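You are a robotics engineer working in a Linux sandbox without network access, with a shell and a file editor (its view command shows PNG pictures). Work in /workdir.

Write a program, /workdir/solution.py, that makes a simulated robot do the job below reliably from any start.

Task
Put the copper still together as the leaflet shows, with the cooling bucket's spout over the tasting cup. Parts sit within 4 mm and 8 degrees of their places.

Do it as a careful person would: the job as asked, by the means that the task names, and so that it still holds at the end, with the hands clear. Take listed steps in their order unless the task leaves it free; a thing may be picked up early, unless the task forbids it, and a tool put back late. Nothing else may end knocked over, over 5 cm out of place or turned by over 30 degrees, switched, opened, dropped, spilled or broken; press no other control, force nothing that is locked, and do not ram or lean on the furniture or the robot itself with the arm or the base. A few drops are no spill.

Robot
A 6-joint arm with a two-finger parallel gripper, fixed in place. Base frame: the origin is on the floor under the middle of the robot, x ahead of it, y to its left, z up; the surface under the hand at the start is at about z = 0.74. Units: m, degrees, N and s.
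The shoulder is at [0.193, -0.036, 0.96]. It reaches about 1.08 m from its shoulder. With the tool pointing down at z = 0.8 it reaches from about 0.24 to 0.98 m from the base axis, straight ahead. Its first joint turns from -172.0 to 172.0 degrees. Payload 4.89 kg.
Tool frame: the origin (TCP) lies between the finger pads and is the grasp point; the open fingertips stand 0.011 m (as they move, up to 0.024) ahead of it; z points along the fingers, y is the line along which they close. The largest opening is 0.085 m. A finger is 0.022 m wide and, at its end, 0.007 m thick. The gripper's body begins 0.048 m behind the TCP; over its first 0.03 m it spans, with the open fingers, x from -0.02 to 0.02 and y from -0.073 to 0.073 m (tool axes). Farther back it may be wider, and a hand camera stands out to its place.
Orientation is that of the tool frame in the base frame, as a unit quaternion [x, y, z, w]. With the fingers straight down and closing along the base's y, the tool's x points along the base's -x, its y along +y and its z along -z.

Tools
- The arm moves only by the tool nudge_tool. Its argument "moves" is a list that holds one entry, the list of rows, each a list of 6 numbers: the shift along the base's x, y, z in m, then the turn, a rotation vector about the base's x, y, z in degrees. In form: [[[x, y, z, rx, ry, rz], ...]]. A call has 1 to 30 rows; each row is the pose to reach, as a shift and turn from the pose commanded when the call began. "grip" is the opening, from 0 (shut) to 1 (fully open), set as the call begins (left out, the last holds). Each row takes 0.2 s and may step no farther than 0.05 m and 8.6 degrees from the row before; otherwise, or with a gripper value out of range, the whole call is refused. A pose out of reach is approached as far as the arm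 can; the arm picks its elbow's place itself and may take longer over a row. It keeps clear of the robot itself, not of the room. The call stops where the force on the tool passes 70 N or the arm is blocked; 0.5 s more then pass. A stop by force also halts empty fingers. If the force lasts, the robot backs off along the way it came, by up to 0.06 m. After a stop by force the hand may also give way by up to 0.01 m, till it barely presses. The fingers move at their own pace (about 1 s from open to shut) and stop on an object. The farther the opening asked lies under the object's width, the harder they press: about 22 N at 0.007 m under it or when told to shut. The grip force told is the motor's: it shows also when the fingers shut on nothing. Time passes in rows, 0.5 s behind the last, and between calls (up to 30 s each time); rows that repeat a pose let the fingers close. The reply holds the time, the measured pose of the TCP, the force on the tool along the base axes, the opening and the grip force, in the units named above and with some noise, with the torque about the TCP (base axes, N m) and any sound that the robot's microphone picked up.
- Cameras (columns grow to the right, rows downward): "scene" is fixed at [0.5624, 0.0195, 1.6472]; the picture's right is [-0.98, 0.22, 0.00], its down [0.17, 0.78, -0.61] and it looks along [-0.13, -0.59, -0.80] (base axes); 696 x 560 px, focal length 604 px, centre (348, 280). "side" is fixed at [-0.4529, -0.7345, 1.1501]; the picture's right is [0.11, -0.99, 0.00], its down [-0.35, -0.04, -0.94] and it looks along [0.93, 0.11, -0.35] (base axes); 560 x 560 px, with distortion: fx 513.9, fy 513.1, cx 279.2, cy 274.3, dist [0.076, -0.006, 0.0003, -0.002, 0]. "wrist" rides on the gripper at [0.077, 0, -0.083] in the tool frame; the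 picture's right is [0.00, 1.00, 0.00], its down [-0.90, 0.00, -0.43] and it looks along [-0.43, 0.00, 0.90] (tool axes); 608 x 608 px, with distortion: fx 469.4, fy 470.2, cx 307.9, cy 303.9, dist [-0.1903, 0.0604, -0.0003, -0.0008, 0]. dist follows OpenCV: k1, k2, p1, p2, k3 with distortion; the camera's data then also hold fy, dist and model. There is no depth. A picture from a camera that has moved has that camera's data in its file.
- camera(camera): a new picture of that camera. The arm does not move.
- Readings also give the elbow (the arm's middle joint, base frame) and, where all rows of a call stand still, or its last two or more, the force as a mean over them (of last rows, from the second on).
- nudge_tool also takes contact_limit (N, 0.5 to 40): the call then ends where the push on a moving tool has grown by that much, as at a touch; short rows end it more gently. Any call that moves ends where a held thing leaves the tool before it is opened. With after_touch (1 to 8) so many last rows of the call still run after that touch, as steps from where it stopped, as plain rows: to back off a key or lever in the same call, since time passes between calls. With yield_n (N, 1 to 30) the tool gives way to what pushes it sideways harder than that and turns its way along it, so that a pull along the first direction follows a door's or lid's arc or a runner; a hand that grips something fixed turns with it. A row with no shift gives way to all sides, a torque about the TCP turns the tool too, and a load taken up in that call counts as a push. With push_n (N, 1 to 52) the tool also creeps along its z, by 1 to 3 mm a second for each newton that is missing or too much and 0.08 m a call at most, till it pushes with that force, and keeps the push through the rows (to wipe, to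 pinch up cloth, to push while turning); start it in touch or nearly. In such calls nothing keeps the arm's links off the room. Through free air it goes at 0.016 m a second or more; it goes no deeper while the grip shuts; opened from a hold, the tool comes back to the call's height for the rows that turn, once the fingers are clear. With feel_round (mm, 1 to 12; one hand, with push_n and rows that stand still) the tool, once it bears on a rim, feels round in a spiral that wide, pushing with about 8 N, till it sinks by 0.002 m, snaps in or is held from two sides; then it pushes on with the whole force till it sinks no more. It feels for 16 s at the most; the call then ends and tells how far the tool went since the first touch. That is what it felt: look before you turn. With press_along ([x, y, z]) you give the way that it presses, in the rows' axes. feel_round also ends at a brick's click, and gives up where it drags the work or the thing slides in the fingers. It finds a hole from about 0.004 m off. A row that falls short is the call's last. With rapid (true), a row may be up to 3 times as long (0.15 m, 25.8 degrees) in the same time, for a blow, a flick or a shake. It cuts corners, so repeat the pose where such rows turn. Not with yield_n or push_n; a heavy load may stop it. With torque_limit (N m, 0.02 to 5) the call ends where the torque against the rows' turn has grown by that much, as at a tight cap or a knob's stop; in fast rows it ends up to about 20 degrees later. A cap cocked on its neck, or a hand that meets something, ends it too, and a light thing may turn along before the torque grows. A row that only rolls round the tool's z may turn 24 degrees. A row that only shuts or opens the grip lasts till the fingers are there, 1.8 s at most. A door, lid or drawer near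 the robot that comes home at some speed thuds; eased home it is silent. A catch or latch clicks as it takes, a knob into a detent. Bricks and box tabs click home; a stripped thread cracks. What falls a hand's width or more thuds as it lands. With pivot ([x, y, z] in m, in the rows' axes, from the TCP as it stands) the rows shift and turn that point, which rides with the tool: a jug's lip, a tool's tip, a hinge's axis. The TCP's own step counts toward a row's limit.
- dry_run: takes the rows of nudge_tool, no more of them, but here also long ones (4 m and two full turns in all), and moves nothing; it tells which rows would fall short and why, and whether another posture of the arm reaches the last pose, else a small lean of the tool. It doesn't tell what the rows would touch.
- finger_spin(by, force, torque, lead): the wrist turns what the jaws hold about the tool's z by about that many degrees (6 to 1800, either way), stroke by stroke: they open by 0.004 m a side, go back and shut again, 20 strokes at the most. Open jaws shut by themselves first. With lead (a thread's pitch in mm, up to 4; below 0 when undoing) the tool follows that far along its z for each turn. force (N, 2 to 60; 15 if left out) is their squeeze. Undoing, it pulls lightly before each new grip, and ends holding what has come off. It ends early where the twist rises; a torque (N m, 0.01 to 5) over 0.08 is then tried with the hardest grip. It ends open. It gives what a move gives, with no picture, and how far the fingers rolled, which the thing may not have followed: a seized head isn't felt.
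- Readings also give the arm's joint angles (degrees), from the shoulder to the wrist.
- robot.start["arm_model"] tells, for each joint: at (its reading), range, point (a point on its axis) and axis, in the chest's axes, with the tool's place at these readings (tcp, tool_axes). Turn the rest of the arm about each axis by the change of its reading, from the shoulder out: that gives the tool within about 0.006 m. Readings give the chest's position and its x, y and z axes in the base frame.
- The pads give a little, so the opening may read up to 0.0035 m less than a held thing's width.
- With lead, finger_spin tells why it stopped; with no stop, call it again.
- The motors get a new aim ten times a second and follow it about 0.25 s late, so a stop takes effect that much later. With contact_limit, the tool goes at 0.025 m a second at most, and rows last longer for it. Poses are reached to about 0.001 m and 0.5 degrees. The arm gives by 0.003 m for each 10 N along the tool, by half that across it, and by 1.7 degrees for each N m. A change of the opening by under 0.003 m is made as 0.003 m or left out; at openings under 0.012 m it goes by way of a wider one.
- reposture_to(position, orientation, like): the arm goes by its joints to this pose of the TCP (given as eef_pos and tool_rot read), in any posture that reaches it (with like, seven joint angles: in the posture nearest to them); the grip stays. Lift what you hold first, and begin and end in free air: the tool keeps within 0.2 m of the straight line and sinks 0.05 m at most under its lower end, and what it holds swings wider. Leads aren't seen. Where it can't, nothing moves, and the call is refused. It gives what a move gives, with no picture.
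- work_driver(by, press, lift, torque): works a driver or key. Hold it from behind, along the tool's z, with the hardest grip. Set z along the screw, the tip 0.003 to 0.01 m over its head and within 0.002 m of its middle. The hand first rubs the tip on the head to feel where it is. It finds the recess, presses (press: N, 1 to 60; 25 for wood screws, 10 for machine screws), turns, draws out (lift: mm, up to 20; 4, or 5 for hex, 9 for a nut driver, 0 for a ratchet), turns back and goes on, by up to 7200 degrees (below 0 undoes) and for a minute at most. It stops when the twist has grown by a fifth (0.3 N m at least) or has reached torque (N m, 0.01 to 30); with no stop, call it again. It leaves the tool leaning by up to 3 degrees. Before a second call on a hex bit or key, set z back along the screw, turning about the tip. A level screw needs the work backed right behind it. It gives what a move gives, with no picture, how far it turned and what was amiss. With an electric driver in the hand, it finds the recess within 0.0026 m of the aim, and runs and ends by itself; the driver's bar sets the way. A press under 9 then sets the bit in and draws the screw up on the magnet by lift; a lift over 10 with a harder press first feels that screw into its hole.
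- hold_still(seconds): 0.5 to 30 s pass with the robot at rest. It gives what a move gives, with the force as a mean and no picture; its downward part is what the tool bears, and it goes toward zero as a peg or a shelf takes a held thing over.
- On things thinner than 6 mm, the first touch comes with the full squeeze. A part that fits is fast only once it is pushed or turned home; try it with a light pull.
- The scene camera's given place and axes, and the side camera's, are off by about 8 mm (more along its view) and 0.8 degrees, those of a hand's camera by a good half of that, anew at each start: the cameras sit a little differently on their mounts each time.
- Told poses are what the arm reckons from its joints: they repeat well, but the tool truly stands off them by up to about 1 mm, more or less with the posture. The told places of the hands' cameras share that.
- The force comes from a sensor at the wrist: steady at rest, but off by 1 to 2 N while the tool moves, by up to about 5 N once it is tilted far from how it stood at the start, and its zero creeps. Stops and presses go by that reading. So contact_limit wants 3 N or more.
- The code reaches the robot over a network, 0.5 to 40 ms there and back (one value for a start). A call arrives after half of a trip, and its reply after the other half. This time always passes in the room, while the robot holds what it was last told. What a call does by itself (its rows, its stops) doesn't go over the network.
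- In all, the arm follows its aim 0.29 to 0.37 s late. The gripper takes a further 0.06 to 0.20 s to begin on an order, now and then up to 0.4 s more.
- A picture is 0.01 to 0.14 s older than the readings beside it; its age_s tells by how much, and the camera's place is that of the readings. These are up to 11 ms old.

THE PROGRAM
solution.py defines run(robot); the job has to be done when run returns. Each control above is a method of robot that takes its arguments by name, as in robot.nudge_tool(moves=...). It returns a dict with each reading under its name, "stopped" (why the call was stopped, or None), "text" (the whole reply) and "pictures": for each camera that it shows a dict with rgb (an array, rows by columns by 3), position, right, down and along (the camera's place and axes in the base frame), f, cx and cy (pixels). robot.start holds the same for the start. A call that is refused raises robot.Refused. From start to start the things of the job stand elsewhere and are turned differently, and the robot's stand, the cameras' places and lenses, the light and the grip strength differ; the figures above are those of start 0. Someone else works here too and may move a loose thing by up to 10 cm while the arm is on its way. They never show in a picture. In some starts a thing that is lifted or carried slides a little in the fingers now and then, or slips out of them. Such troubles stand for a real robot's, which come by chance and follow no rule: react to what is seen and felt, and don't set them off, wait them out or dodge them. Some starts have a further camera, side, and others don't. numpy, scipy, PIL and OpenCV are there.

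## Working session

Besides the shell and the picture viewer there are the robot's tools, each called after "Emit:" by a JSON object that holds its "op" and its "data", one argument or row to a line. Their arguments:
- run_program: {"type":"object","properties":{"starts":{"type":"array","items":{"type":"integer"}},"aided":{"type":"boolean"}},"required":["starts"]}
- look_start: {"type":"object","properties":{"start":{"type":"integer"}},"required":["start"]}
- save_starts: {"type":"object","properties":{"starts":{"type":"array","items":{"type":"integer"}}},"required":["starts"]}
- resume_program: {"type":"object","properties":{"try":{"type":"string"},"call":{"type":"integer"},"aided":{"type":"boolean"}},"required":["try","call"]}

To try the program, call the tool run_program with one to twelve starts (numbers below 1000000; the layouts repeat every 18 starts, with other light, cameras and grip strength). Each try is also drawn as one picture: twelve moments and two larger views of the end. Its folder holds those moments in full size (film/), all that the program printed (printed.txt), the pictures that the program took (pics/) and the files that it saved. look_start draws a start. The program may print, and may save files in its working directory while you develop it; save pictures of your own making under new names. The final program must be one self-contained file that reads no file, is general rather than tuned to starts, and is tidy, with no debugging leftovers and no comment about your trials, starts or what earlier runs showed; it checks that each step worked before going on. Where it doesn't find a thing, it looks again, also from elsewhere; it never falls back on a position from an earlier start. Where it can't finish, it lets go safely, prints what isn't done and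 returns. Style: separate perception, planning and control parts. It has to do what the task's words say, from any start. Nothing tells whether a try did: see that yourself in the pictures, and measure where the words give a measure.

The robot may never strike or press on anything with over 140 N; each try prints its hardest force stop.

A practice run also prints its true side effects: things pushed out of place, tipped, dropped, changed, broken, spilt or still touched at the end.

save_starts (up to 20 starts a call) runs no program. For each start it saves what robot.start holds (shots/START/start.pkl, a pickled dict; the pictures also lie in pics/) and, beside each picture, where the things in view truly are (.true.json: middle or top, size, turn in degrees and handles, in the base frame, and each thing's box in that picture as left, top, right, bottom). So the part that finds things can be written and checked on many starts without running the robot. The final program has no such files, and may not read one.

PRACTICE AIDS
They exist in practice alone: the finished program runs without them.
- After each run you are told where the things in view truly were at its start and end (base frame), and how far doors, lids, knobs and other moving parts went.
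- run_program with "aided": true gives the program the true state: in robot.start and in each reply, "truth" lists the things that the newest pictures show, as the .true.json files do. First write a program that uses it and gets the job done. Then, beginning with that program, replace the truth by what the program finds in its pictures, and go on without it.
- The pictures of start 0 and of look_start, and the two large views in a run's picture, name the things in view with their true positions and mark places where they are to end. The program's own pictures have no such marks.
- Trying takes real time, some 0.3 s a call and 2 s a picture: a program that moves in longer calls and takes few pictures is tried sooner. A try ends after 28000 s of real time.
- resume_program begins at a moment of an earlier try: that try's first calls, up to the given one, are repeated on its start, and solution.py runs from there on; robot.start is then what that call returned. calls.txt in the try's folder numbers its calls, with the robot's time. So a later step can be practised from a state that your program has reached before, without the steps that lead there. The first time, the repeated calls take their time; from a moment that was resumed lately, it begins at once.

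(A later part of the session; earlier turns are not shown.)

```bash
cd /workdir && cat src/a_head.py src/b_shape.py src/c_kit.py
```

```text
"""Assemble the copper still as its leaflet shows.

The file has five parts: geometry, the shapes of the kit, perception, planning and control.
Shapes are written in millimetres; everything else is in metres, degrees and newtons.
"""
from dataclasses import dataclass, field
from functools import cached_property, lru_cache
from itertools import islice, product

import cv2
import numpy as np
from scipy import ndimage
from scipy.spatial import ConvexHull, cKDTree
from scipy.spatial.transform import Rotation

MM = 0.001
UP = np.array([0.0, 0.0, 1.0])


# ======================================================================================
# Geometry
# ======================================================================================

def pose(position=(0, 0, 0), yaw=0.0, pitch=0.0, roll=0.0):
    """A 4x4 pose: turned about x, then y, then z, then shifted."""
    matrix = np.eye(4)
    matrix[:3, :3] = Rotation.from_euler("xyz", [roll, pitch, yaw], degrees=True).as_matrix()
    matrix[:3, 3] = position
    return matrix


def inverse(matrix):
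    result = np.eye(4)
    result[:3, :3] = matrix[:3, :3].T
    result[:3, 3] = -matrix[:3, :3].T @ matrix[:3, 3]
    return result


def apply(matrix, points):
    return np.asarray(points, float) @ matrix[:3, :3].T + matrix[:3, 3]


def shifted(matrix, shift):
    result = matrix.copy()
    result[:3, 3] += shift
    return result


def twisted(matrix, twist, pivot):
    """The pose after a shift twist[:3] and a turn twist[3:] (radians) about a pivot."""
    turn = Rotation.from_rotvec(twist[3:]).as_matrix()
    result = np.eye(4)
    result[:3, :3] = turn @ matrix[:3, :3]
    result[:3, 3] = turn @ (matrix[:3, 3] - pivot) + pivot + twist[:3]
    return result


def unit(vectors):
    vectors = np.asarray(vectors, float)
    return vectors / np.maximum(np.linalg.norm(vectors, axis=-1, keepdims=True), 1e-12)


def wrap(angle, period=360.0):
    return (angle + period / 2) % period - period / 2


def heading(vector):
    return float(np.degrees(np.arctan2(vector[1], vector[0])))


def direction(angle):
    return np.array([np.cos(np.radians(angle)), np.sin(np.radians(angle)), 0.0])


def yaw_of(matrix):
    return heading(matrix[:3, 0])


def angle_between(first, second):
    return float(np.degrees(np.arccos(np.clip(unit(first) @ unit(second), -1, 1))))


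def tilt_of(matrix):
    return angle_between(matrix[:3, 2], UP)


def turn_between(first, second):
    """The shortest rotation vector (radians) that takes one direction to another."""
    return unit(np.cross(first, second)) * np.radians(angle_between(first, second))


def rotation_between(first, second):
    """The rotation vector (radians) that takes one pose's axes to another's."""
    return Rotation.from_matrix(second[:3, :3] @ first[:3, :3].T).as_rotvec()


def apart(first, second):
    """How far two poses are from each other, with a turn counted as a length too."""
    return max(np.linalg.norm(second[:3, 3] - first[:3, 3]),
               0.3 * np.linalg.norm(rotation_between(first, second)))


def blend(first, second, share):
    """A pose on the straight way from one pose to another."""
    twist = np.r_[second[:3, 3] - first[:3, 3], rotation_between(first, second)]
    return twisted(first, share * twist, first[:3, 3])


def perpendiculars(axis):
    first = unit(np.cross([0.0, 1.0, 0.0] if abs(axis[1]) < 0.9 else [1.0, 0.0, 0.0], axis))
    return first, np.cross(axis, first)


WOOD, COPPER, BRASS, IRON, SLATE, WHITE, BLUE, WALNUT = MATERIALS = range(8)


class Shape:
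    """A rigid body made of cone-shaped bands and boxes.

    It tells which of its edges face an eye, where rays hit it and how far points are from it.
    """

    SPACING = 2.0 * MM

    def __init__(self):
        self._bands, self._boxes, self._edges, self._flanks, self._skin = [], [], [], [], []

    def lathe(self, material, profile, at=(0, 0, 0), axis=UP, rims=True):
        """Add a body of revolution.

        The profile lists (radius, height) with the solid on its left; a third entry changes the
        material from that point on.
        """
        origin, axis = np.array(at, float) * MM, unit(axis)
        first, second = perpendiculars(axis)
        points = np.array([point[:2] for point in profile], float) * MM
        steps = np.diff(points, axis=0)
        normals = unit(np.c_[steps[:, 1], -steps[:, 0]])
        materials = []
        for point in profile[:-1]:
            material = point[2] if len(point) > 2 else material
            materials.append(material)

        def spokes(radius, spacing):
            count = max(12, int(2 * np.pi * radius / spacing))
            angles = np.arange(count)[:, None] * 2 * np.pi / count
            return np.cos(angles) * first + np.sin(angles) * second

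        for start, step, normal, stuff in zip(points, steps, normals, materials):
            self._bands.append([*origin, *axis, *start, *step, *normal, stuff])
            count = max(1, round(np.linalg.norm(step) / self.SPACING))
            for index, share in enumerate((np.arange(count) + 0.5) / count):
                radius, height = start + share * step
                if abs(normal[0]) > 0.05:
                    self._flanks.append([*(origin + height * axis), *axis, radius, *normal])
                if index % 2 == 0:
                    for out in spokes(radius, 2 * self.SPACING):
                        self._skin.append([*(origin + height * axis + radius * out),
                                           *(normal[0] * out + normal[1] * axis), stuff])
        closed = np.allclose(points[0], points[-1])
        for index in range(0 if closed else 1, len(steps) if rims else 0):
            (radius, height), before, after = points[index], normals[index - 1], normals[index]
            sharp = before @ after < 0.8 or materials[index - 1] != materials[index]
            for out in spokes(radius, self.SPACING):
                self._edges.append([*(origin + height * axis + radius * out), *np.cross(axis, out),
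                                    *(before[0] * out + before[1] * axis),
                                    *(after[0] * out + after[1] * axis), sharp])
        return self

    def tube(self, material, path, radius):
        for start, end in zip(np.array(path, float)[:-1], np.array(path, float)[1:]):
            length = np.linalg.norm(end - start)
            self.lathe(material, [(0, 0), (radius, 0), (radius, length), (0, length)],
                       start, end - start, rims=False)
        return self

    def box(self, material, low, high, lean=0.0):
        """Add a box, leaning back about the x axis by the given angle."""
        low, high = np.array(low, float) * MM, np.array(high, float) * MM
        axes = pose(roll=-lean)[:3, :3].T
        middle, half = (low + high) / 2 @ axes, (high - low) / 2
        self._boxes.append([*middle, *half, *axes.ravel(), material])

        def spread(k, spacing):
            count = int(np.clip(2 * half[k] / spacing, 1, 90))
            return ((np.arange(count) + 0.5) / count * 2 - 1) * half[k]

        for i, j, k in ((0, 1, 2), (1, 2, 0), (2, 0, 1)):
            for a in (-1, 1):
                face = middle + a * half[i] * axes[i]
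                for b in (-1, 1):
                    for along in spread(k, 1.5 * self.SPACING):
                        self._edges.append([*(face + b * half[j] * axes[j] + along * axes[k]),
                                            *axes[k], *(a * axes[i]), *(b * axes[j]), True])
                for u in spread(j, 4 * self.SPACING):
                    for v in spread(k, 4 * self.SPACING):
                        self._skin.append([*(face + u * axes[j] + v * axes[k]), *(a * axes[i]),
                                           material])
        return self

    def done(self):
        self.bands = np.array(self._bands, float).reshape(-1, 13)
        self.boxes = np.array(self._boxes, float).reshape(-1, 16)
        self.edges = np.array(self._edges, float).reshape(-1, 13)
        self.flanks = np.array(self._flanks, float).reshape(-1, 9)
        self.skin = np.array(self._skin, float).reshape(-1, 7)
        self.cloud = np.vstack([self.skin[:, :3], self.edges[:, :3]])
        self.middle = (self.cloud.min(axis=0) + self.cloud.max(axis=0)) / 2
        self.reach = np.linalg.norm(self.cloud - self.middle, axis=1).max() + 2 * MM
        return self

    def outline(self, eye):
        """Points, tangents and outward normals of the creases and contours that face the eye."""
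        edges, flanks = self.edges, self.flanks
        to_eye = unit(eye - edges[:, :3])
        before = np.sum(to_eye * edges[:, 6:9], axis=1)
        after = np.sum(to_eye * edges[:, 9:12], axis=1)
        crease = (edges[:, 12] > 0) & (before > 0) & (after > 0)
        edges = edges[crease | (before * after < 0)]
        points, tangents = [edges[:, :3]], [edges[:, 3:6]]
        normals = [unit(edges[:, 6:9] + edges[:, 9:12])]

        centre, axis = flanks[:, :3], flanks[:, 3:6]
        radius, outward, upward = flanks[:, 6:7], flanks[:, 7:8], flanks[:, 8:9]
        height = np.sum((eye - centre) * axis, axis=1, keepdims=True)
        level = eye - centre - height * axis
        cosine = (radius - upward * height / outward) / (
            np.linalg.norm(level, axis=1, keepdims=True) + 1e-9)
        real = np.abs(cosine[:, 0]) < 1
        sine = np.sqrt(np.maximum(1 - cosine ** 2, 0))
        for side in (-1, 1):
            out = cosine * unit(level) + side * sine * np.cross(axis, unit(level))
            points.append((centre + radius * out)[real])
            tangents.append((outward * axis - upward * out)[real])
            normals.append((outward * out + upward * axis)[real])
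        return np.vstack(points), np.vstack(tangents), np.vstack(normals)

    def cast(self, eye, rays):
        """For unit rays from the eye: the distance to the first hit and the material there."""
        depth, stuff = np.full(len(rays), np.inf), np.full(len(rays), -1)
        to_middle = self.middle - eye
        near = np.flatnonzero(to_middle @ to_middle - (rays @ to_middle) ** 2 < self.reach ** 2)
        if not len(near):
            return depth, stuff
        hits = np.hstack([self._hit_bands(eye, rays[near]), self._hit_boxes(eye, rays[near])])
        depth[near] = hits.min(axis=1)
        stuff[near] = np.r_[self.bands[:, -1], self.boxes[:, -1]][hits.argmin(axis=1)]
        stuff[np.isinf(depth)] = -1
        return depth, stuff

    def _hit_bands(self, eye, rays):
        offset, axis = eye - self.bands[:, :3], self.bands[:, 3:6]
        radius, height, d_radius, d_height, outward, upward = self.bands[:, 6:12].T
        eye_height, climb = np.sum(offset * axis, axis=1), rays @ axis.T
        a, b = 1 - climb ** 2, rays @ offset.T - eye_height * climb
        c = np.sum(offset ** 2, axis=1) - eye_height ** 2
        k = outward * radius + upward * (height - eye_height)
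        qa = outward ** 2 * a - (upward * climb) ** 2
        qb = outward ** 2 * b + upward * climb * k
        root = np.sqrt(np.maximum(qb ** 2 - qa * (outward ** 2 * c - k ** 2), 0))
        best = np.full(a.shape, np.inf)
        for sign in (-1, 1):
            t = (sign * root - qb) / np.where(np.abs(qa) < 1e-12, 1e-12, qa)
            across = np.sqrt(np.maximum((a * t + 2 * b) * t + c, 0)) - radius
            along = eye_height + t * climb - height
            share = (across * d_radius + along * d_height) / (d_radius ** 2 + d_height ** 2)
            hit = ((t > 0) & (t < best) & (share >= 0) & (share <= 1)
                   & (np.abs(outward * across + upward * along) < 1e-6))
            best[hit] = t[hit]
        return best

    def _in_boxes(self, vectors):
        """Vectors, one for each box, in the axes of their boxes."""
        return np.einsum("bij,...bj->...bi", self.boxes[:, 6:15].reshape(-1, 3, 3), vectors)

    def _hit_boxes(self, eye, rays):
        rays = self._in_boxes(np.repeat(rays[:, None], len(self.boxes), axis=1))
        rays = np.where(np.abs(rays) < 1e-9, 1e-9, rays)
        middle = self._in_boxes(self.boxes[:, :3] - eye) / rays
        half = self.boxes[:, 3:6] / np.abs(rays)
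        enter, leave = (middle - half).max(axis=2), (middle + half).min(axis=2)
        return np.where((enter < leave) & (enter > 0), enter, np.inf)

    def distance(self, points):
        """The distance of each point from the surface."""
        offset = points[:, None] - self.bands[:, :3]
        along = np.sum(offset * self.bands[:, 3:6], axis=2)
        across = np.sqrt(np.maximum(np.sum(offset ** 2, axis=2) - along ** 2, 0)) - self.bands[:, 6]
        along = along - self.bands[:, 7]
        d_radius, d_height = self.bands[:, 8], self.bands[:, 9]
        share = (across * d_radius + along * d_height) / (d_radius ** 2 + d_height ** 2)
        share = np.clip(share, 0, 1)
        to_bands = np.hypot(across - share * d_radius, along - share * d_height)
        beyond = np.abs(self._in_boxes(points[:, None] - self.boxes[:, :3])) - self.boxes[:, 3:6]
        to_boxes = np.linalg.norm(np.maximum(beyond, 0), axis=2) + np.minimum(beyond.max(axis=2), 0)
        return np.hstack([to_bands, to_boxes]).min(axis=1)


def cast(bodies, eye, rays):
    """The first hits of rays on bodies, which are (shape, pose) pairs: distances and materials."""
    depth, stuff = np.full(len(rays), np.inf), np.full(len(rays), -1)
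    for shape, place in bodies:
        hit, material = shape.cast(apply(inverse(place), eye), rays @ place[:3, :3])
        stuff = np.where(hit < depth, material, stuff)
        depth = np.minimum(depth, hit)
    return depth, stuff


# ======================================================================================
# The kit, the things around it and the hand
# ======================================================================================

TABLE = 0.74
TOLD_MOUNT = pose((0.0769, 0, -0.0834), pitch=-25.47) @ pose(yaw=90)

FIRE, TRAY, SAUCER = np.array([-65, 12, 0]), np.array([80, 12, 0]), np.array([80, -46, 0])
LEG_ANGLES, LEG_CIRCLE, PIPE_SPAN = (90, 210, 330), 50.5, 145


def collar(outer, inner, foot, top, chamfer=0.0):
    mouth = [(inner + chamfer, top), (inner, top - chamfer)] if chamfer else [(inner, top)]
    return [(outer, foot), (outer, top), *mouth, (inner, foot), (outer, foot)]


def base_shape():
    shape = Shape().box(SLATE, (-133.5, -78.7, 0), (133.5, 79.3, 20))
    shape.lathe(BRASS, collar(25.4, 22.5, 20, 26.1, 2.0), FIRE)
    shape.lathe(BRASS, collar(20.0, 17.3, 20, 26.1, 2.0), SAUCER)
    for angle in LEG_ANGLES:
        shape.lathe(BRASS, collar(8.2, 5.1, 20, 29, 2.6), FIRE + LEG_CIRCLE * direction(angle))
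        foot = TRAY + 27 * direction(angle)
        shape.tube(IRON, [foot + 20 * UP, foot + 90 * UP], 3.35)
    tray = [(0, 90), (33.45, 90), (33.45, 100), (32.8, 100), (30.2, 97.2), (30.2, 93), (0, 93)]
    return shape.lathe(IRON, tray, TRAY).done()


def burner_shape():
    return Shape().lathe(BRASS, [(0, 0), (19.8, 0), (21, 1.3), (21, 28), (9.1, 28), (7.5, 26.4),
                                 (7.5, 14), (0, 14)]).done()


def cup_shape():
    return Shape().lathe(WHITE, [(0, 0), (14.8, 0), (15.8, 1), (18.2, 38.2, BLUE), (19.2, 39),
                                 (19.1, 39.8), (18.2, 40.4), (17.3, 39.8), (17, 38.8, WHITE),
                                 (14, 3), (0, 3)]).done()


def wick_shape():
    return Shape().lathe(BRASS, [(0, 0), (5, 0), (6.1, 1.2), (6.1, 10.3), (11, 10.3), (11, 20.2),
                                 (3.2, 22.6, WHITE), (3.2, 28), (2.2, 29), (0, 29)]).done()


def trivet_shape():
    shape = Shape().lathe(IRON, collar(46.8, 44, 54, 70))
    for angle in LEG_ANGLES:
        shape.lathe(IRON, [(0, 0), (2.3, 0), (3.85, 3), (3.85, 65), (0, 65)],
                    LEG_CIRCLE * direction(angle))
    return shape.done()


def boiler_shape():
    return Shape().lathe(COPPER, [
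        (0, 0), (41.2, 0), (42.6, 1.5), (42.6, 8), (52.3, 8), (55.3, 20), (57.2, 31),
        (57.2, 38.3, BRASS), (57.2, 39.7, COPPER), (55.2, 47), (50, 58), (42.6, 67.6), (35, 74.6),
        (24.3, 80.5), (24.3, 100.3), (22.6, 100.3), (21.8, 97), (21.8, 60), (0, 60)]).done()


def dome_shape():
    return Shape().lathe(COPPER, [
        (0, 0), (18.6, 0), (19.9, 1.5), (19.9, 14), (25.1, 14), (25.1, 17), (23.3, 17),
        (25.7, 21.7), (28.6, 31.7), (27.2, 40.7), (22.3, 48.7), (15.2, 55), (10.2, 62.2, BRASS),
        (10.2, 76), (9.6, 76), (7.1, 73.4), (7.1, 62, COPPER), (0, 62)]).done()


def bucket_shape():
    shape = Shape().lathe(COPPER, [
        (0, 0), (27.2, 0), (28.55, 1.4), (28.55, 28.8, BRASS), (28.55, 30.2, COPPER),
        (28.55, 64.9, BRASS), (28.55, 66.3, COPPER), (28.55, 85), (26.6, 85), (26.2, 82),
        (26.2, 3), (0, 3)])
    spout = [(0, -28, 17.2), (0, -54.5, 15.7), (0, -57.5, 12.7), (0, -57.5, 6)]
    return shape.tube(BRASS, spout, 2.85).done()


def coil_shape():
    shape = Shape().lathe(COPPER, [(0, 0), (20, 0), (20, 64), (0, 64)], rims=False)
    shape.lathe(BRASS, [(20.8, 67.5), (24.9, 67.5), (24.9, 74), (28.4, 74), (28.4, 77.2),
                        (20.8, 77.2), (20.8, 67.5)])
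    shape.lathe(BRASS, [(0, 77), (10.25, 77), (10.25, 105.2), (9.7, 105.2), (7.1, 102.6), (7.1, 91),
                        (0, 91)])
    shape.box(BRASS, (-20.7, -2.8, 74), (20.7, 2.8, 77.2))
    return shape.box(BRASS, (-2.8, -20.7, 74), (2.8, 20.7, 77.2)).done()


def pipe_shape():
    shape = Shape().lathe(BRASS, [(0, 35), (5.7, 35), (5.7, 51), (8.65, 51), (8.65, 77.4),
                                  (5.8, 77.4), (3.7, 75.3), (3.7, 59), (0, 59)])
    path = [(8, 0, 63.2), (51, 0, 74.4), (58, 0, 74.4), (130, 0, 62), (137.5, 0, 58.4),
            (142.5, 0, 53), (PIPE_SPAN, 0, 45), (PIPE_SPAN, 0, 0)]
    return shape.tube(COPPER, path, 5.7).done()


def thermometer_shape():
    return Shape().lathe(WHITE, [(0, 0), (1.5, 0), (2.9, 3), (2.9, 18), (15.9, 18), (15.9, 29),
                                 (14.9, 30.3), (0, 30.3)]).done()


def stand_shape():
    shape = Shape().box(WALNUT, (-19.4, -26.9, 0), (254.6, 26.9, 11.8))
    for x, outer, inner, top in ((0, 11.75, 7, 59), (PIPE_SPAN, 11.75, 7, 24), (190, 8.7, 4, 30),
                                 (235, 12.4, 8, 23)):
        shape.lathe(WALNUT, collar(outer, inner, 11.8, top), (x, 0, 0))
    return shape.done()


def leaflet_shape():
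    shape = Shape().box(WHITE, (-210, -1, 1), (210, 1, 306), lean=30)
    return shape.box(WHITE, (-210, 2, 0), (210, 191, 2)).done()


@dataclass(frozen=True)
class Handle:
    """A stretch of a part that the pads can pinch (mm), the directions to pinch it along and a cost."""

    start: tuple
    end: tuple
    width: float
    closings: tuple
    cost: float = 0.0


def rod(start, end, width, cost=0.0, period=360):
    """A round handle."""
    along = unit(np.subtract(end, start))
    closings = [Rotation.from_rotvec(angle * along, degrees=True).apply(perpendiculars(along)[0])
                for angle in range(0, period, 15)]
    return Handle(start, end, width, tuple(map(tuple, closings)), cost)


def waist(foot, top, width, cost=0.0, period=15):
    """A round handle on a part's own axis."""
    return rod((0, 0, foot), (0, 0, top), width, cost, period)


def trivet_handles():
    for angle in (0, 30, 60):
        out = direction(angle)
        yield Handle(tuple(45.4 * out + 54 * UP), tuple(45.4 * out + 70 * UP), 4,
                     (tuple(out), tuple(-out)))
    yield rod((0, LEG_CIRCLE, 20), (0, LEG_CIRCLE, 46), 7.7, 4)


def pipe_handles():
    yield rod((60, 0, 74.1), (84, 0, 69.9), 11.4)
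    yield rod((24, 0, 67.4), (48, 0, 73.6), 11.4, 3)
    yield rod((100, 0, 67.2), (124, 0, 63), 11.4, 3)
    yield rod((PIPE_SPAN, 0, 20), (PIPE_SPAN, 0, 44), 11.4, 4)


@dataclass(eq=False)
class Part:
    """A thing on the table.

    It is the same after a turn by its period (0 if it is round). A part of the still has its seat
    (mm) on a host, goes into it by the depth, and is held by one of its handles.
    """

    name: str
    shape: Shape
    period: int = 360
    host: "Part" = None
    seat: tuple = (0, 0, 0)
    depth: float = 0.0
    handles: tuple = ()


BASE = Part("still base", base_shape())
STAND = Part("pipe stand", stand_shape())
LEAFLET = Part("leaflet", leaflet_shape())
BURNER = Part("spirit burner", burner_shape(), 0, BASE, FIRE + 20 * UP, 6, (waist(2, 28, 42),))
CUP = Part("tasting cup", cup_shape(), 0, BASE, SAUCER + 20 * UP, 6,
           (waist(24, 40, 38), waist(4, 24, 34, 2)))
WICK = Part("wick holder", wick_shape(), 0, BURNER, 17.7 * UP, 10, (waist(10.3, 20.2, 22),))
TRIVET = Part("trivet", trivet_shape(), 120, BASE, FIRE + 20 * UP, 9, tuple(trivet_handles()))
BOILER = Part("boiler", boiler_shape(), 0, TRIVET, 62 * UP, 8, (waist(81, 100, 48.6),))
DOME = Part("dome", dome_shape(), 0, BOILER, 86.2 * UP, 14,
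            (waist(62.5, 76, 20.4), waist(27, 37, 57, 3)))
BUCKET = Part("cooling bucket", bucket_shape(), 360, BASE, TRAY + 93 * UP, 7,
              (waist(55, 85, 57.1, 0, 360), waist(20, 55, 57.1, 2, 360)))
COIL = Part("coil", coil_shape(), 90, BUCKET, 11 * UP, 74,
            (waist(79, 105, 20.5, 0, 90), waist(30, 60, 40, 4, 90)))
PIPE = Part("swan neck", pipe_shape(), 360, DOME, 26.8 * UP, 15, tuple(pipe_handles()))
THERMOMETER = Part("thermometer", thermometer_shape(), 0, PIPE, 59 * UP, 18,
                   (waist(18, 30, 31.8), waist(3, 17, 5.8, 3)))

STEPS = (BURNER, CUP, WICK, TRIVET, BOILER, DOME, BUCKET, COIL, PIPE, THERMOMETER)
LARGEST_FIRST = (BOILER, BUCKET, PIPE, TRIVET, COIL, DOME, BURNER, CUP, THERMOMETER, WICK)


def fingertip(gap):
    """How far the fingertips stand ahead of the TCP at an opening."""
    link = 57.15 * MM
    return 24 * MM - link + np.sqrt(link ** 2 - (gap / 2 - 5.5 * MM) ** 2)


@lru_cache(maxsize=None)
def hand_boxes(gap_mm):
    """The hand as boxes in the tool frame (mm): rows of low and high corners, the pads first."""
    half, tip = gap_mm / 2, fingertip(gap_mm * MM) / MM
    boxes = []
    for width, inner, outer, back, front in (
            (11, half, half + 7.5, tip - 38, tip),
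            (8, half + 6, half + 14, tip - 40, tip - 8),
            (14, half + 2, half + 26, tip - 62, tip - 32),
            (19.5, half / 2 + 4, half + 22, -70, tip - 38),
            (14, 20, max(half + 32, 66), -100, tip - 52)):
        boxes += [(-width, inner, back, width, outer, front),
                  (-width, -outer, back, width, -inner, front)]
    boxes += [(-20, -40, -80, 20, 40, -48), (-38, -43, -150, 38, 43, -78),
              (64, -16, -116, 104, 16, -75), (30, -8, -135, 80, 8, -95),
              (-64, -22, -115, -36, 22, -58)]
    return np.array(boxes, float)


@lru_cache(maxsize=None)
def hand_shape(gap_mm):
    """The hand, a little oversized, as far as it can hide things from its own camera."""
    shape = Shape()
    for box in hand_boxes(gap_mm)[:11]:
        shape.box(IRON, box[:3] - 1.2, box[3:] + 1.2)
    return shape.done()
```

```bash
cd /workdir && cat src/d_view.py src/e_find.py
```

```text
# ======================================================================================
# Perception
# ======================================================================================

# How the materials look beside the table's wood: logarithms of red over green, blue over green and
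# green. Each row is one mode with its share, mean, spreads and correlations.
PALETTE = (
    (WOOD, 1.0, (0.00, 0.00, -0.05), (0.025, 0.035, 0.25), (-0.4, -0.2, -0.1)),
    (COPPER, 0.1, (0.81, -0.03, -2.35), (0.178, 0.189, 0.30), (-0.2, -0.1, -0.7)),
    (COPPER, 0.5, (0.49, -0.40, -1.16), (0.083, 0.138, 0.21), (-0.7, -0.4, 0.2)),
    (COPPER, 0.4, (0.31, -0.16, -0.61), (0.122, 0.109, 0.42), (-0.8, -0.6, 0.7)),
    (BRASS, 0.3, (0.12, -0.47, -0.84), (0.067, 0.191, 0.29), (-0.3, 0.1, 0.1)),
    (BRASS, 0.7, (0.03, -0.38, -0.11), (0.036, 0.125, 0.32), (-0.5, -0.3, -0.1)),
    (IRON, 0.6, (0.00, 0.03, -1.18), (0.060, 0.097, 0.32), (-0.8, -0.4, 0.3)),
    (IRON, 0.4, (-0.15, 0.23, -0.93), (0.029, 0.031, 0.27), (-0.3, -0.2, 0.2)),
    (SLATE, 1.0, (-0.24, 0.28, -0.39), (0.026, 0.028, 0.20), (-0.3, 0.1, 0.0)),
    (WHITE, 0.2, (-0.08, 0.14, -0.35), (0.078, 0.117, 0.21), (-0.9, 0.0, 0.0)),
    (WHITE, 0.8, (-0.17, 0.21, 0.05), (0.027, 0.033, 0.39), (-0.3, 0.0, 0.3)),
    (BLUE, 1.0, (-0.20, 0.41, -0.46), (0.053, 0.077, 0.18), (-0.7, 0.2, -0.2)),
    (WALNUT, 0.2, (0.21, -0.02, -1.39), (0.097, 0.087, 0.35), (-0.5, -0.8, 0.4)),
    (WALNUT, 0.8, (0.05, 0.17, -0.74), (0.048, 0.036, 0.20), (-0.5, -0.4, 0.2)))
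TONE_LOW, TONE_STEP, TONE_BINS = np.array([-0.6, -1.1, -3.0]), np.array([0.02, 0.02, 0.1]), 90


@lru_cache(maxsize=None)
def palette_table():
    """For each tone, how well each material explains it beside the best one, from 0 to 255."""
    tones = TONE_LOW + TONE_STEP * (np.indices([TONE_BINS] * 3).reshape(3, -1).T + 0.5)
    odds = np.zeros((len(tones), len(MATERIALS)), np.float32)
    for material, share, mean, spreads, (ab, ac, bc) in PALETTE:
        cover = np.outer(spreads, spreads) * [[1, ab, ac], [ab, 1, bc], [ac, bc, 1]]
        square = np.sum((tones - mean) @ np.linalg.inv(cover) * (tones - mean), axis=1)
        odds[:, material] += share * np.exp(-square / 2) / np.sqrt(np.linalg.det(cover))
    return (255 * np.sqrt(odds / np.maximum(odds.max(axis=1, keepdims=True), 0.05))).astype(np.uint8)


class Camera:
    """What is learnt about the hand camera: its mount in the tool frame and its colour cast."""

    TINTS = (np.arange(0.0, 0.4, 0.01), np.arange(-0.5, -0.1, 0.01))

    def __init__(self):
        self.mount = TOLD_MOUNT.copy()
        self.counts = 0

    def learn(self, tones):
        self.counts = self.counts + np.histogram2d(*tones[::4, ::4, :2].reshape(-1, 2).T,
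                                                   self.TINTS)[0]

    def wood(self):
        """The commonest warm tint so far, which is that of the table."""
        peak = np.unravel_index(ndimage.gaussian_filter(self.counts, 1).argmax(), self.counts.shape)
        return np.array([edges[index] + 0.005 for edges, index in zip(self.TINTS, peak)])


class View:
    """One picture of the hand camera, with the tool's pose and the opening of the fingers."""

    def __init__(self, picture, camera, gap):
        told = pose(picture["position"])
        axes = np.array([picture["right"], picture["down"], picture["along"]], float).T
        told[:3, :3] = Rotation.from_matrix(axes).as_matrix()
        self.camera, self.tool, self.gap = camera, told @ inverse(TOLD_MOUNT), gap
        self.focal = np.array([picture["f"], picture.get("fy", picture["f"])], float)
        self.centre = np.array([picture["cx"], picture["cy"]], float)
        self.lens = np.array(picture.get("dist", np.zeros(5)), float)
        self.rgb = np.ascontiguousarray(picture["rgb"])
        self.size = np.array(self.rgb.shape[1::-1])
        camera.learn(self.tones())

    @property
    def pose(self):
        return self.tool @ self.camera.mount

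    @property
    def eye(self):
        return self.pose[:3, 3]

    @property
    def hand(self):
        return hand_shape(round(self.gap / MM)), self.tool

    def tones(self):
        red, green, blue = cv2.split(
            np.log(cv2.GaussianBlur(self.rgb.astype(np.float32), (0, 0), 0.8) + 8))
        return np.dstack([red - green, blue - green, green])

    @cached_property
    def materials(self):
        """For each pixel, how well each material explains its colour, from 0 to 255."""
        tones, tint = self.tones(), self.camera.wood()
        wood = np.abs(tones[..., :2] - tint).max(axis=2) < 0.03
        light = np.median(tones[wood, 2]) if wood.mean() > 0.03 else np.median(tones[..., 2])
        bins = np.clip((tones - [*tint, light] - TONE_LOW) / TONE_STEP, 0, TONE_BINS - 1).astype(int)
        return palette_table()[bins @ [TONE_BINS ** 2, TONE_BINS, 1]]

    @cached_property
    def smooth(self):
        """The picture with its dark tones lifted and its grain evened out."""
        return cv2.GaussianBlur(np.sqrt(self.rgb.astype(np.float32) + 20) * 16, (0, 0), 0.7)

    def project(self, points):
        local = apply(inverse(self.pose), points)
        depth = np.maximum(local[..., 2], 1e-6)
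        x, y = local[..., 0] / depth, local[..., 1] / depth
        k1, k2, p1, p2, k3 = self.lens
        square = np.minimum(x * x + y * y, 2.0)
        gain = 1 + square * (k1 + square * (k2 + square * k3))
        bent = np.stack([x * gain + 2 * p1 * x * y + p2 * (square + 2 * x * x),
                         y * gain + 2 * p2 * x * y + p1 * (square + 2 * y * y)], axis=-1)
        return bent * self.focal + self.centre

    def rays(self, pixels):
        matrix = np.array([[self.focal[0], 0, self.centre[0]], [0, self.focal[1], self.centre[1]],
                           [0, 0, 1]])
        flat = cv2.undistortPoints(np.array(pixels, float).reshape(-1, 1, 2), matrix, self.lens)
        return unit(np.c_[flat[:, 0], np.ones(len(flat))]) @ self.pose[:3, :3].T

    def inside(self, pixels, margin=3):
        return np.all((pixels > margin) & (pixels < self.size - 1 - margin), axis=-1)

    def cast(self, bodies, rays):
        return cast(bodies, self.eye, rays)

    def sees(self, points, bodies=()):
        """Which points lie in the picture, hidden neither by the bodies nor by the hand."""
        seen = self.inside(self.project(points))
        offsets = points[seen] - self.eye
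        depth, _ = self.cast([*bodies, self.hand], unit(offsets))
        seen[seen] = depth > np.linalg.norm(offsets, axis=1) - 0.3 * MM
        return seen


def sample(image, pixels):
    """Bilinear samples of an image at a two-dimensional array of pixels."""
    return cv2.remap(image, pixels.astype(np.float32), None, cv2.INTER_LINEAR,
                     borderMode=cv2.BORDER_REPLICATE)


class Contour:
    """The edges of a posed shape that one view should show, and the search for them."""

    STEP = 0.5
    FAINT = 3.0

    def __init__(self, view, shape, place, others=()):
        points, tangents, normals = shape.outline(apply(inverse(place), view.eye))
        seen = view.sees(apply(place, points + 0.15 * MM * normals), [(shape, place), *others])
        self.view, self.share = view, float(seen.mean())
        self.points, self.tangents = points[seen], tangents[seen]

    def __len__(self):
        return len(self.points)

    def lines(self, place):
        """Each edge point in space and in the picture, with the picture's normal to the edge."""
        points = apply(place, self.points)
        pixels = self.view.project(points)
        along = unit(self.view.project(points + 1e-4 * self.tangents @ place[:3, :3].T) - pixels)
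        return points, pixels, np.c_[-along[:, 1], along[:, 0]]

    def strengths(self, pixels, normals, reach):
        """How clear an edge of the right direction is at offsets along the normals."""
        offsets = np.arange(-reach - 2 * self.STEP, reach + 2.5 * self.STEP, self.STEP)
        line = pixels[:, None] + offsets[:, None] * normals[:, None]
        along = np.c_[normals[:, 1], -normals[:, 0]][:, None]
        left, middle, right = (sample(self.view.smooth, line + k * along) for k in (-1, 0, 1))
        mean = (left + middle + right) / 3
        across = np.linalg.norm(mean[:, 2:] - mean[:, :-2], axis=2) / (2 * self.STEP)
        sideways = np.linalg.norm(right - left, axis=2)[:, 1:-1] / 2
        return offsets[1:-1], across * across ** 2 / (across ** 2 + 4 * sideways ** 2 + 1e-6)

    def match(self, place, spread):
        """The nearest clear edge in the picture for each point: its offset and its weight."""
        points, pixels, normals = self.lines(place)
        offsets, strength = self.strengths(pixels, normals, np.ceil(2.5 * spread))
        before, here, after = strength[:, :-2], strength[:, 1:-1], strength[:, 2:]
        peak = (here > before) & (here >= after)
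        bend = np.minimum(before + after - 2 * here, -1e-6)
        where = offsets[1:-1] + self.STEP * np.clip((before - after) / (2 * bend), -1, 1)
        clear = here ** 2 / (here ** 2 + (2 * self.FAINT) ** 2)
        weight = peak * clear * np.exp(-0.5 * (where / spread) ** 2)
        total = weight.sum(axis=1)
        offset = np.sum(weight * where, axis=1) / (total + 1e-9)
        slopes = np.stack([np.sum((self.view.project(points + 1e-5 * axis) - pixels) * normals,
                                  axis=1) / 1e-5 for axis in np.eye(3)], axis=1)
        return points, slopes, offset, total / (total + 0.3)


def twist_rows(points, slopes, pivot):
    return np.hstack([slopes, np.cross(points - pivot, slopes)])


SLIDE = np.array([0.02, 0.02, 0, 0, 0, 0])
SLIDE_AND_TURN = np.array([0.02, 0.02, 0, 0, 0, 0.3])
ANY_WAY = np.array([0.02, 0.02, 0.02, 0.3, 0.3, 0.3])


def fit(shape, place, views, freedom, others=(), spreads=(4, 2.5, 1.5, 1.0, 0.7), axes=np.eye(3)):
    """Move a shape till its edges lie on those in the pictures.

    The freedom gives the likely size of the shift along and the turn about each of the axes.
    """
    basis = np.kron(np.eye(2), axes) * freedom
    for spread in spreads:
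        contours = [c for c in (Contour(v, shape, place, others) for v in views) if len(c) > 5]
        for _ in range(4 if contours else 0):
            pivot = apply(place, shape.middle)
            normal, right = 30 * np.eye(6), np.zeros(6)
            for contour in contours:
                points, slopes, offset, weight = contour.match(place, spread)
                rows = twist_rows(points, slopes, pivot) @ basis
                normal += (rows.T * weight) @ rows
                right += (rows.T * weight) @ offset
            place = twisted(place, 1.4 * basis @ np.linalg.solve(normal, right), pivot)
    return place


def calibrate(camera, bodies, views, spreads=(8, 5, 3, 2, 1.5, 1.0, 1.0)):
    """Find the hand camera's true mount from views of things that stand on the table.

    Moves the mount and returns the things' poses.
    """
    places = [place for _, place in bodies]
    free = np.diag(SLIDE_AND_TURN)[:, [0, 1, 5]]
    count = 6 + 3 * len(bodies)
    for spread in spreads:
        contours = [(index, Contour(view, shape, places[index]))
                    for index, (shape, _) in enumerate(bodies) for view in views]
        for _ in range(4):
            normal, right = 30 * np.eye(count), np.zeros(count)
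            for index, contour in contours:
                if len(contour) < 20:
                    continue
                view = contour.view
                points, slopes, offset, weight = contour.match(places[index], spread)
                rows = np.zeros((len(points), count))
                rows[:, :6] = -twist_rows(points, slopes, view.eye) @ np.kron(
                    np.eye(2), view.tool[:3, :3]) * ANY_WAY
                rows[:, 6 + 3 * index:9 + 3 * index] = twist_rows(
                    points, slopes, places[index][:3, 3]) @ free
                normal += (rows.T * weight) @ rows
                right += (rows.T * weight) @ offset
            step = 1.4 * np.linalg.solve(normal, right)
            camera.mount = twisted(camera.mount, step[:6] * ANY_WAY, camera.mount[:3, 3])
            places = [twisted(place, free @ step[6 + 3 * index:9 + 3 * index], place[:3, 3])
                      for index, place in enumerate(places)]
    return places


class Evidence:
    """A coarse picture of what known bodies leave unexplained in a view.

    Its channels are the materials, with wood standing for all that looks as expected, and a last
    one that tells where the hand is out of the way.
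    """

    STEP = 3

    def __init__(self, view, known):
        self.view, self.known = view, list(known)

    @cached_property
    def picture(self):
        view = self.view
        pixels = np.dstack(np.meshgrid(*(np.arange(0, size, self.STEP) for size in view.size)))
        rays, size = view.rays(pixels), (*pixels.shape[:2], 1)
        colours = view.materials[::self.STEP, ::self.STEP].astype(np.float32)
        stuff = np.maximum(view.cast(self.known, rays)[1], WOOD).reshape(size)
        expected = np.take_along_axis(colours, stuff, axis=2)
        colours *= 1 - expected / 255
        colours[..., WOOD] = expected[..., 0]
        free = ndimage.binary_erosion(np.isinf(view.cast([view.hand], rays)[0]).reshape(size[:2]))
        return (np.dstack([colours, np.full(size, 255)]) * free[..., None]).astype(np.uint8)

    def at(self, pixels):
        return cv2.remap(self.picture, (pixels / self.STEP).astype(np.float32), None,
                         cv2.INTER_LINEAR)


def spread_sample(skin, count):
    """Some points of a skin, with the rarer materials given more than their share."""
    kinds = skin[:, 6].astype(int)
    chance = np.bincount(kinds)[kinds] ** -0.5
    return skin[np.random.default_rng(0).choice(len(skin), count, p=chance / chance.sum())]


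def align(shape, place, clues, ranges, pivot, axes=np.eye(3)):
    """Move a shape by up to the ranges, along and about the axes, till it covers its colours.

    The pivot of the turns is a point of the shape.
    """
    skin = spread_sample(shape.skin, 400)
    stuff, steps = skin[:, 6].astype(int), np.linspace(-1, 1, 61)
    clues = [clue for clue in clues
             if clue.view.inside(clue.view.project(apply(place, skin[:, :3]))).mean() > 0.2]
    ways = (np.kron(np.eye(2), axes) * ranges).T[np.flatnonzero(ranges)]
    for scale in (1.0, 0.7, 0.25):
        for way in ways:
            moves = np.array([twisted(place, step * scale * way, apply(place, pivot))
                              for step in steps])
            turns = moves[:, :3, :3].transpose(0, 2, 1)
            points, normals = skin[:, :3] @ turns + moves[:, None, :3, 3], skin[:, 3:6] @ turns
            score = -0.3 * steps ** 2
            for clue in clues:
                facing = np.clip(4 * np.sum(unit(clue.view.eye - points) * normals, axis=2), 0, 1)
                found = clue.at(clue.view.project(points)) / 255
                own = found[:, np.arange(len(skin)), stuff]
                gain = 0.3 - np.maximum(found[..., WOOD], 0.6 * (1 - own))
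                score += np.sum(facing * gain * (found[..., -1] > 0.99), axis=1)
            place = moves[ndimage.gaussian_filter1d(score, 0.7).argmax()]
    return place


class TableMap:
    """The outline of the table, a convex polygon, as far as the views have shown it."""

    def __init__(self):
        steps = np.arange(-1.4, 1.4, 0.01)
        self.points = np.dstack([*np.meshgrid(steps, steps), np.full((len(steps),) * 2, TABLE)])
        self.balance, self.outline = np.zeros(self.points.shape[:2]), np.zeros((0, 2))

    def add(self, view):
        pixels = view.project(self.points)
        seen = view.inside(pixels) & (np.linalg.norm(self.points - view.eye, axis=2) < 0.8)
        seen[seen] = view.sees(self.points[seen])
        self.balance += seen * (sample(view.materials[..., WOOD], pixels) / 255 - 0.6)
        labels, number = ndimage.label(ndimage.binary_opening(self.balance > 0, iterations=2))
        if number:
            largest = labels == 1 + np.bincount(labels.ravel())[1:].argmax()
            self.outline = cv2.convexHull(self.points[largest][:, :2].astype(np.float32))[:, 0]


def depth_inside(polygon, points):
    """How far points lie inside a convex polygon that runs anticlockwise."""
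    if len(polygon) < 3:
        return np.full(np.shape(points)[:-1], -np.inf)
    along = unit(np.roll(polygon, -1, axis=0) - polygon)
    inward = np.c_[-along[:, 1], along[:, 0]]
    return np.min(np.asarray(points)[..., :2] @ inward.T - np.sum(polygon * inward, axis=1), axis=-1)


class Votes:
    """For a grid of points over the table, the materials that the views show in line with them."""

    CELL, LAYER, LAYERS, BLOCK = 4 * MM, 8 * MM, 15, 8

    def __init__(self, clues, area, margin):
        self.low = area.min(axis=0) - margin
        blocks = np.ceil((area.max(axis=0) + margin - self.low) / self.CELL / self.BLOCK).astype(int)
        knots = np.dstack(np.meshgrid(*((np.arange(n) + 0.5) * self.BLOCK - 0.5 for n in blocks)))
        self.area, self.size = area, blocks * self.BLOCK
        total = np.zeros((self.LAYERS, *self.size[::-1], len(MATERIALS) + 1), np.uint16)
        for clue in clues:
            for layer in range(self.LAYERS):
                height = np.full(knots.shape[:2], TABLE + (layer + 0.5) * self.LAYER)
                pixels = clue.view.project(np.dstack([self.low + knots * self.CELL, height]))
                rows, columns = np.nonzero(clue.view.inside(pixels, -60))
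                if not len(rows):
                    continue
                top, left = rows.min(), columns.min()
                pixels = cv2.resize(pixels[top:rows.max() + 1, left:columns.max() + 1], None,
                                    fx=self.BLOCK, fy=self.BLOCK)
                patch = total[layer, top * self.BLOCK:, left * self.BLOCK:]
                patch[:len(pixels), :pixels.shape[1]] += clue.at(pixels)
        count = total[..., -1].astype(np.float32) + 60
        self.shares = np.stack([(255 * (total[..., m] / count)).astype(np.uint8) for m in MATERIALS])

    def peaks(self, shape, rest, yaws, number):
        """The likeliest poses of a shape that rests in a given way, each with a rough score."""
        points, stuff, weights = pattern(shape, rest.tobytes())
        stride = int(np.clip(shape.reach / 0.04, 1, 3))
        cells = np.dstack(np.meshgrid(*(np.arange(0, n, stride) for n in self.size)))
        inside = depth_inside(self.area, self.low + cells * self.CELL) > 0
        layers = stuff * self.LAYERS + (points[:, 2] // self.LAYER).astype(int)
        starts, flat = cells[inside] @ [1, self.size[0]], self.shares.ravel()
        scores = np.zeros((len(yaws), *inside.shape), np.float32)
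        for score, yaw in zip(scores, yaws):
            shifts = np.round(apply(pose(yaw=yaw), points)[:, :2] / self.CELL).astype(int)
            offsets = layers * self.size.prod() + shifts @ [1, self.size[0]]
            sums = np.zeros((2, len(starts)), np.float32)
            for offset, material, weight in zip(offsets, stuff, weights):
                sums[int(material == WOOD)] += weight * flat.take(starts + offset, mode="clip")
            score[inside] = sums[0] * sums[1] / 255 ** 2
        summits = (scores == ndimage.maximum_filter(scores, (3, 7, 7), mode="wrap")) & (scores > 0.01)
        best = np.argwhere(summits)[np.argsort(-scores[summits])[:number]]
        return [(scores[turn, row, column],
                 pose((*(self.low + cells[row, column] * self.CELL), TABLE), yaws[turn]) @ rest)
                for turn, row, column in best]


@lru_cache(maxsize=None)
def pattern(shape, rest_bytes, count=150):
    """Points on and around a resting shape with the materials that views from above show there."""
    rest = np.frombuffer(rest_bytes).reshape(4, 4)
    low = apply(rest, shape.skin[:, :3])[:, 2] < Votes.LAYERS * Votes.LAYER
    points = apply(rest, spread_sample(shape.skin[low], 12 * count)[:, :3])
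    angles = 2.4 * np.arange(11 * count)[:, None]
    points[count:, :2] += np.hstack([np.cos(angles), np.sin(angles)]) * max(0.012, shape.reach / 14)
    points[:, 2] = (np.clip(points[:, 2] // Votes.LAYER, 0, Votes.LAYERS - 1) + 0.5) * Votes.LAYER
    shares = np.zeros((len(points), len(MATERIALS)))
    for eye in [0.6 * UP] + [0.55 * UP + 0.25 * direction(angle) for angle in range(0, 360, 60)]:
        _, stuff = shape.cast(apply(inverse(rest), eye), unit(points - eye) @ rest[:3, :3])
        shares[np.arange(len(points)), np.maximum(stuff, WOOD)] += 1
    index, stuff = np.nonzero(shares >= 3)
    weights = shares[index, stuff] ** 2
    for side in (stuff == WOOD, stuff != WOOD):
        weights[np.flatnonzero(side)[count:]] = 0
        weights[side] /= weights[side].sum()
    used = weights > 0
    return points[index[used]], stuff[used], weights[used].astype(np.float32)


def likeness(shape, place, views, others=()):
    """How well the views bear out a shape at a pose: about 0.6 to 1 if it is there.

    The score joins edges, colours and the clearness of the surroundings. It is None where the
    views show too little of that place to tell.
    """
    edges, colours, borders, shown = [], [], [], 0.0
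    for view in views:
        contour = Contour(view, shape, place, others)
        if len(contour) < 10:
            continue
        edges.append(contour.match(place, 1.0)[3])
        outline = contour.lines(place)[1]
        low, high = outline.min(axis=0), outline.max(axis=0)
        step = max(1, int(np.sqrt(np.prod(high - low + 1) / 900)))
        low, high = np.maximum(low - 4 * step, 0), np.minimum(high + 4 * step, view.size - 1)
        pixels = np.dstack(np.meshgrid(*(np.arange(int(a), int(b), step) for a, b in zip(low, high))))
        rays = view.rays(pixels)
        (depth, stuff), (behind, other), (hand, _) = (
            view.cast(bodies, rays) for bodies in ([(shape, place)], others, [view.hand]))
        seen = view.materials[pixels[..., 1], pixels[..., 0]].reshape(len(rays), -1) / 255
        own = (depth < behind) & np.isinf(hand)
        with_it, without = (seen[np.arange(len(rays)), np.maximum(m, WOOD)] for m in (stuff, other))
        colours.append((with_it * (1 - without))[own & (stuff != other)])
        body = np.isfinite(depth).reshape(pixels.shape[:2])
        ring = ndimage.binary_dilation(body, iterations=4) & ~ndimage.binary_dilation(body)
        borders.append(1 - (seen[:, np.unique(stuff[own])].max(axis=1, initial=0)
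                            * (1 - without))[ring.ravel() & np.isinf(hand)])
        shown += contour.share
    if shown < 0.15:
        return None
    return float(np.prod([np.mean(np.concatenate([[0.7], *values]))
                          for values in (edges, colours, borders)]) / 0.7)


def best_of(options):
    """Of (score, pose) pairs, that with the highest score."""
    return max(options, key=lambda option: option[0])


def find_in_hand(shape, place, view, others):
    """The pose of a pinched shape that may have slid between the pads, with its score."""
    axes, freedom = view.tool[:3, :3], np.array([0.01, 0.003, 0.01, 0.05, 0.2, 0.05])

    def tried(start, spreads, handicap=0.0):
        found = fit(shape, start, [view], freedom, others, spreads, axes)
        return (likeness(shape, found, [view], others) or 0.0) - handicap, found

    options = [tried(place, (2, 1.2, 0.8)), tried(place, (8, 5, 3, 2, 1.2, 0.8), 0.03)]
    if best_of(options)[0] < 0.55:
        slid = align(shape, place, [Evidence(view, others)], np.array([0.015, 0, 0.015, 0, 0.8, 0]),
                     apply(inverse(place), view.tool[:3, 3]), axes)
        options.append(tried(slid, (8, 5, 3, 2, 1.2, 0.8), 0.06))
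    return best_of(options)
```

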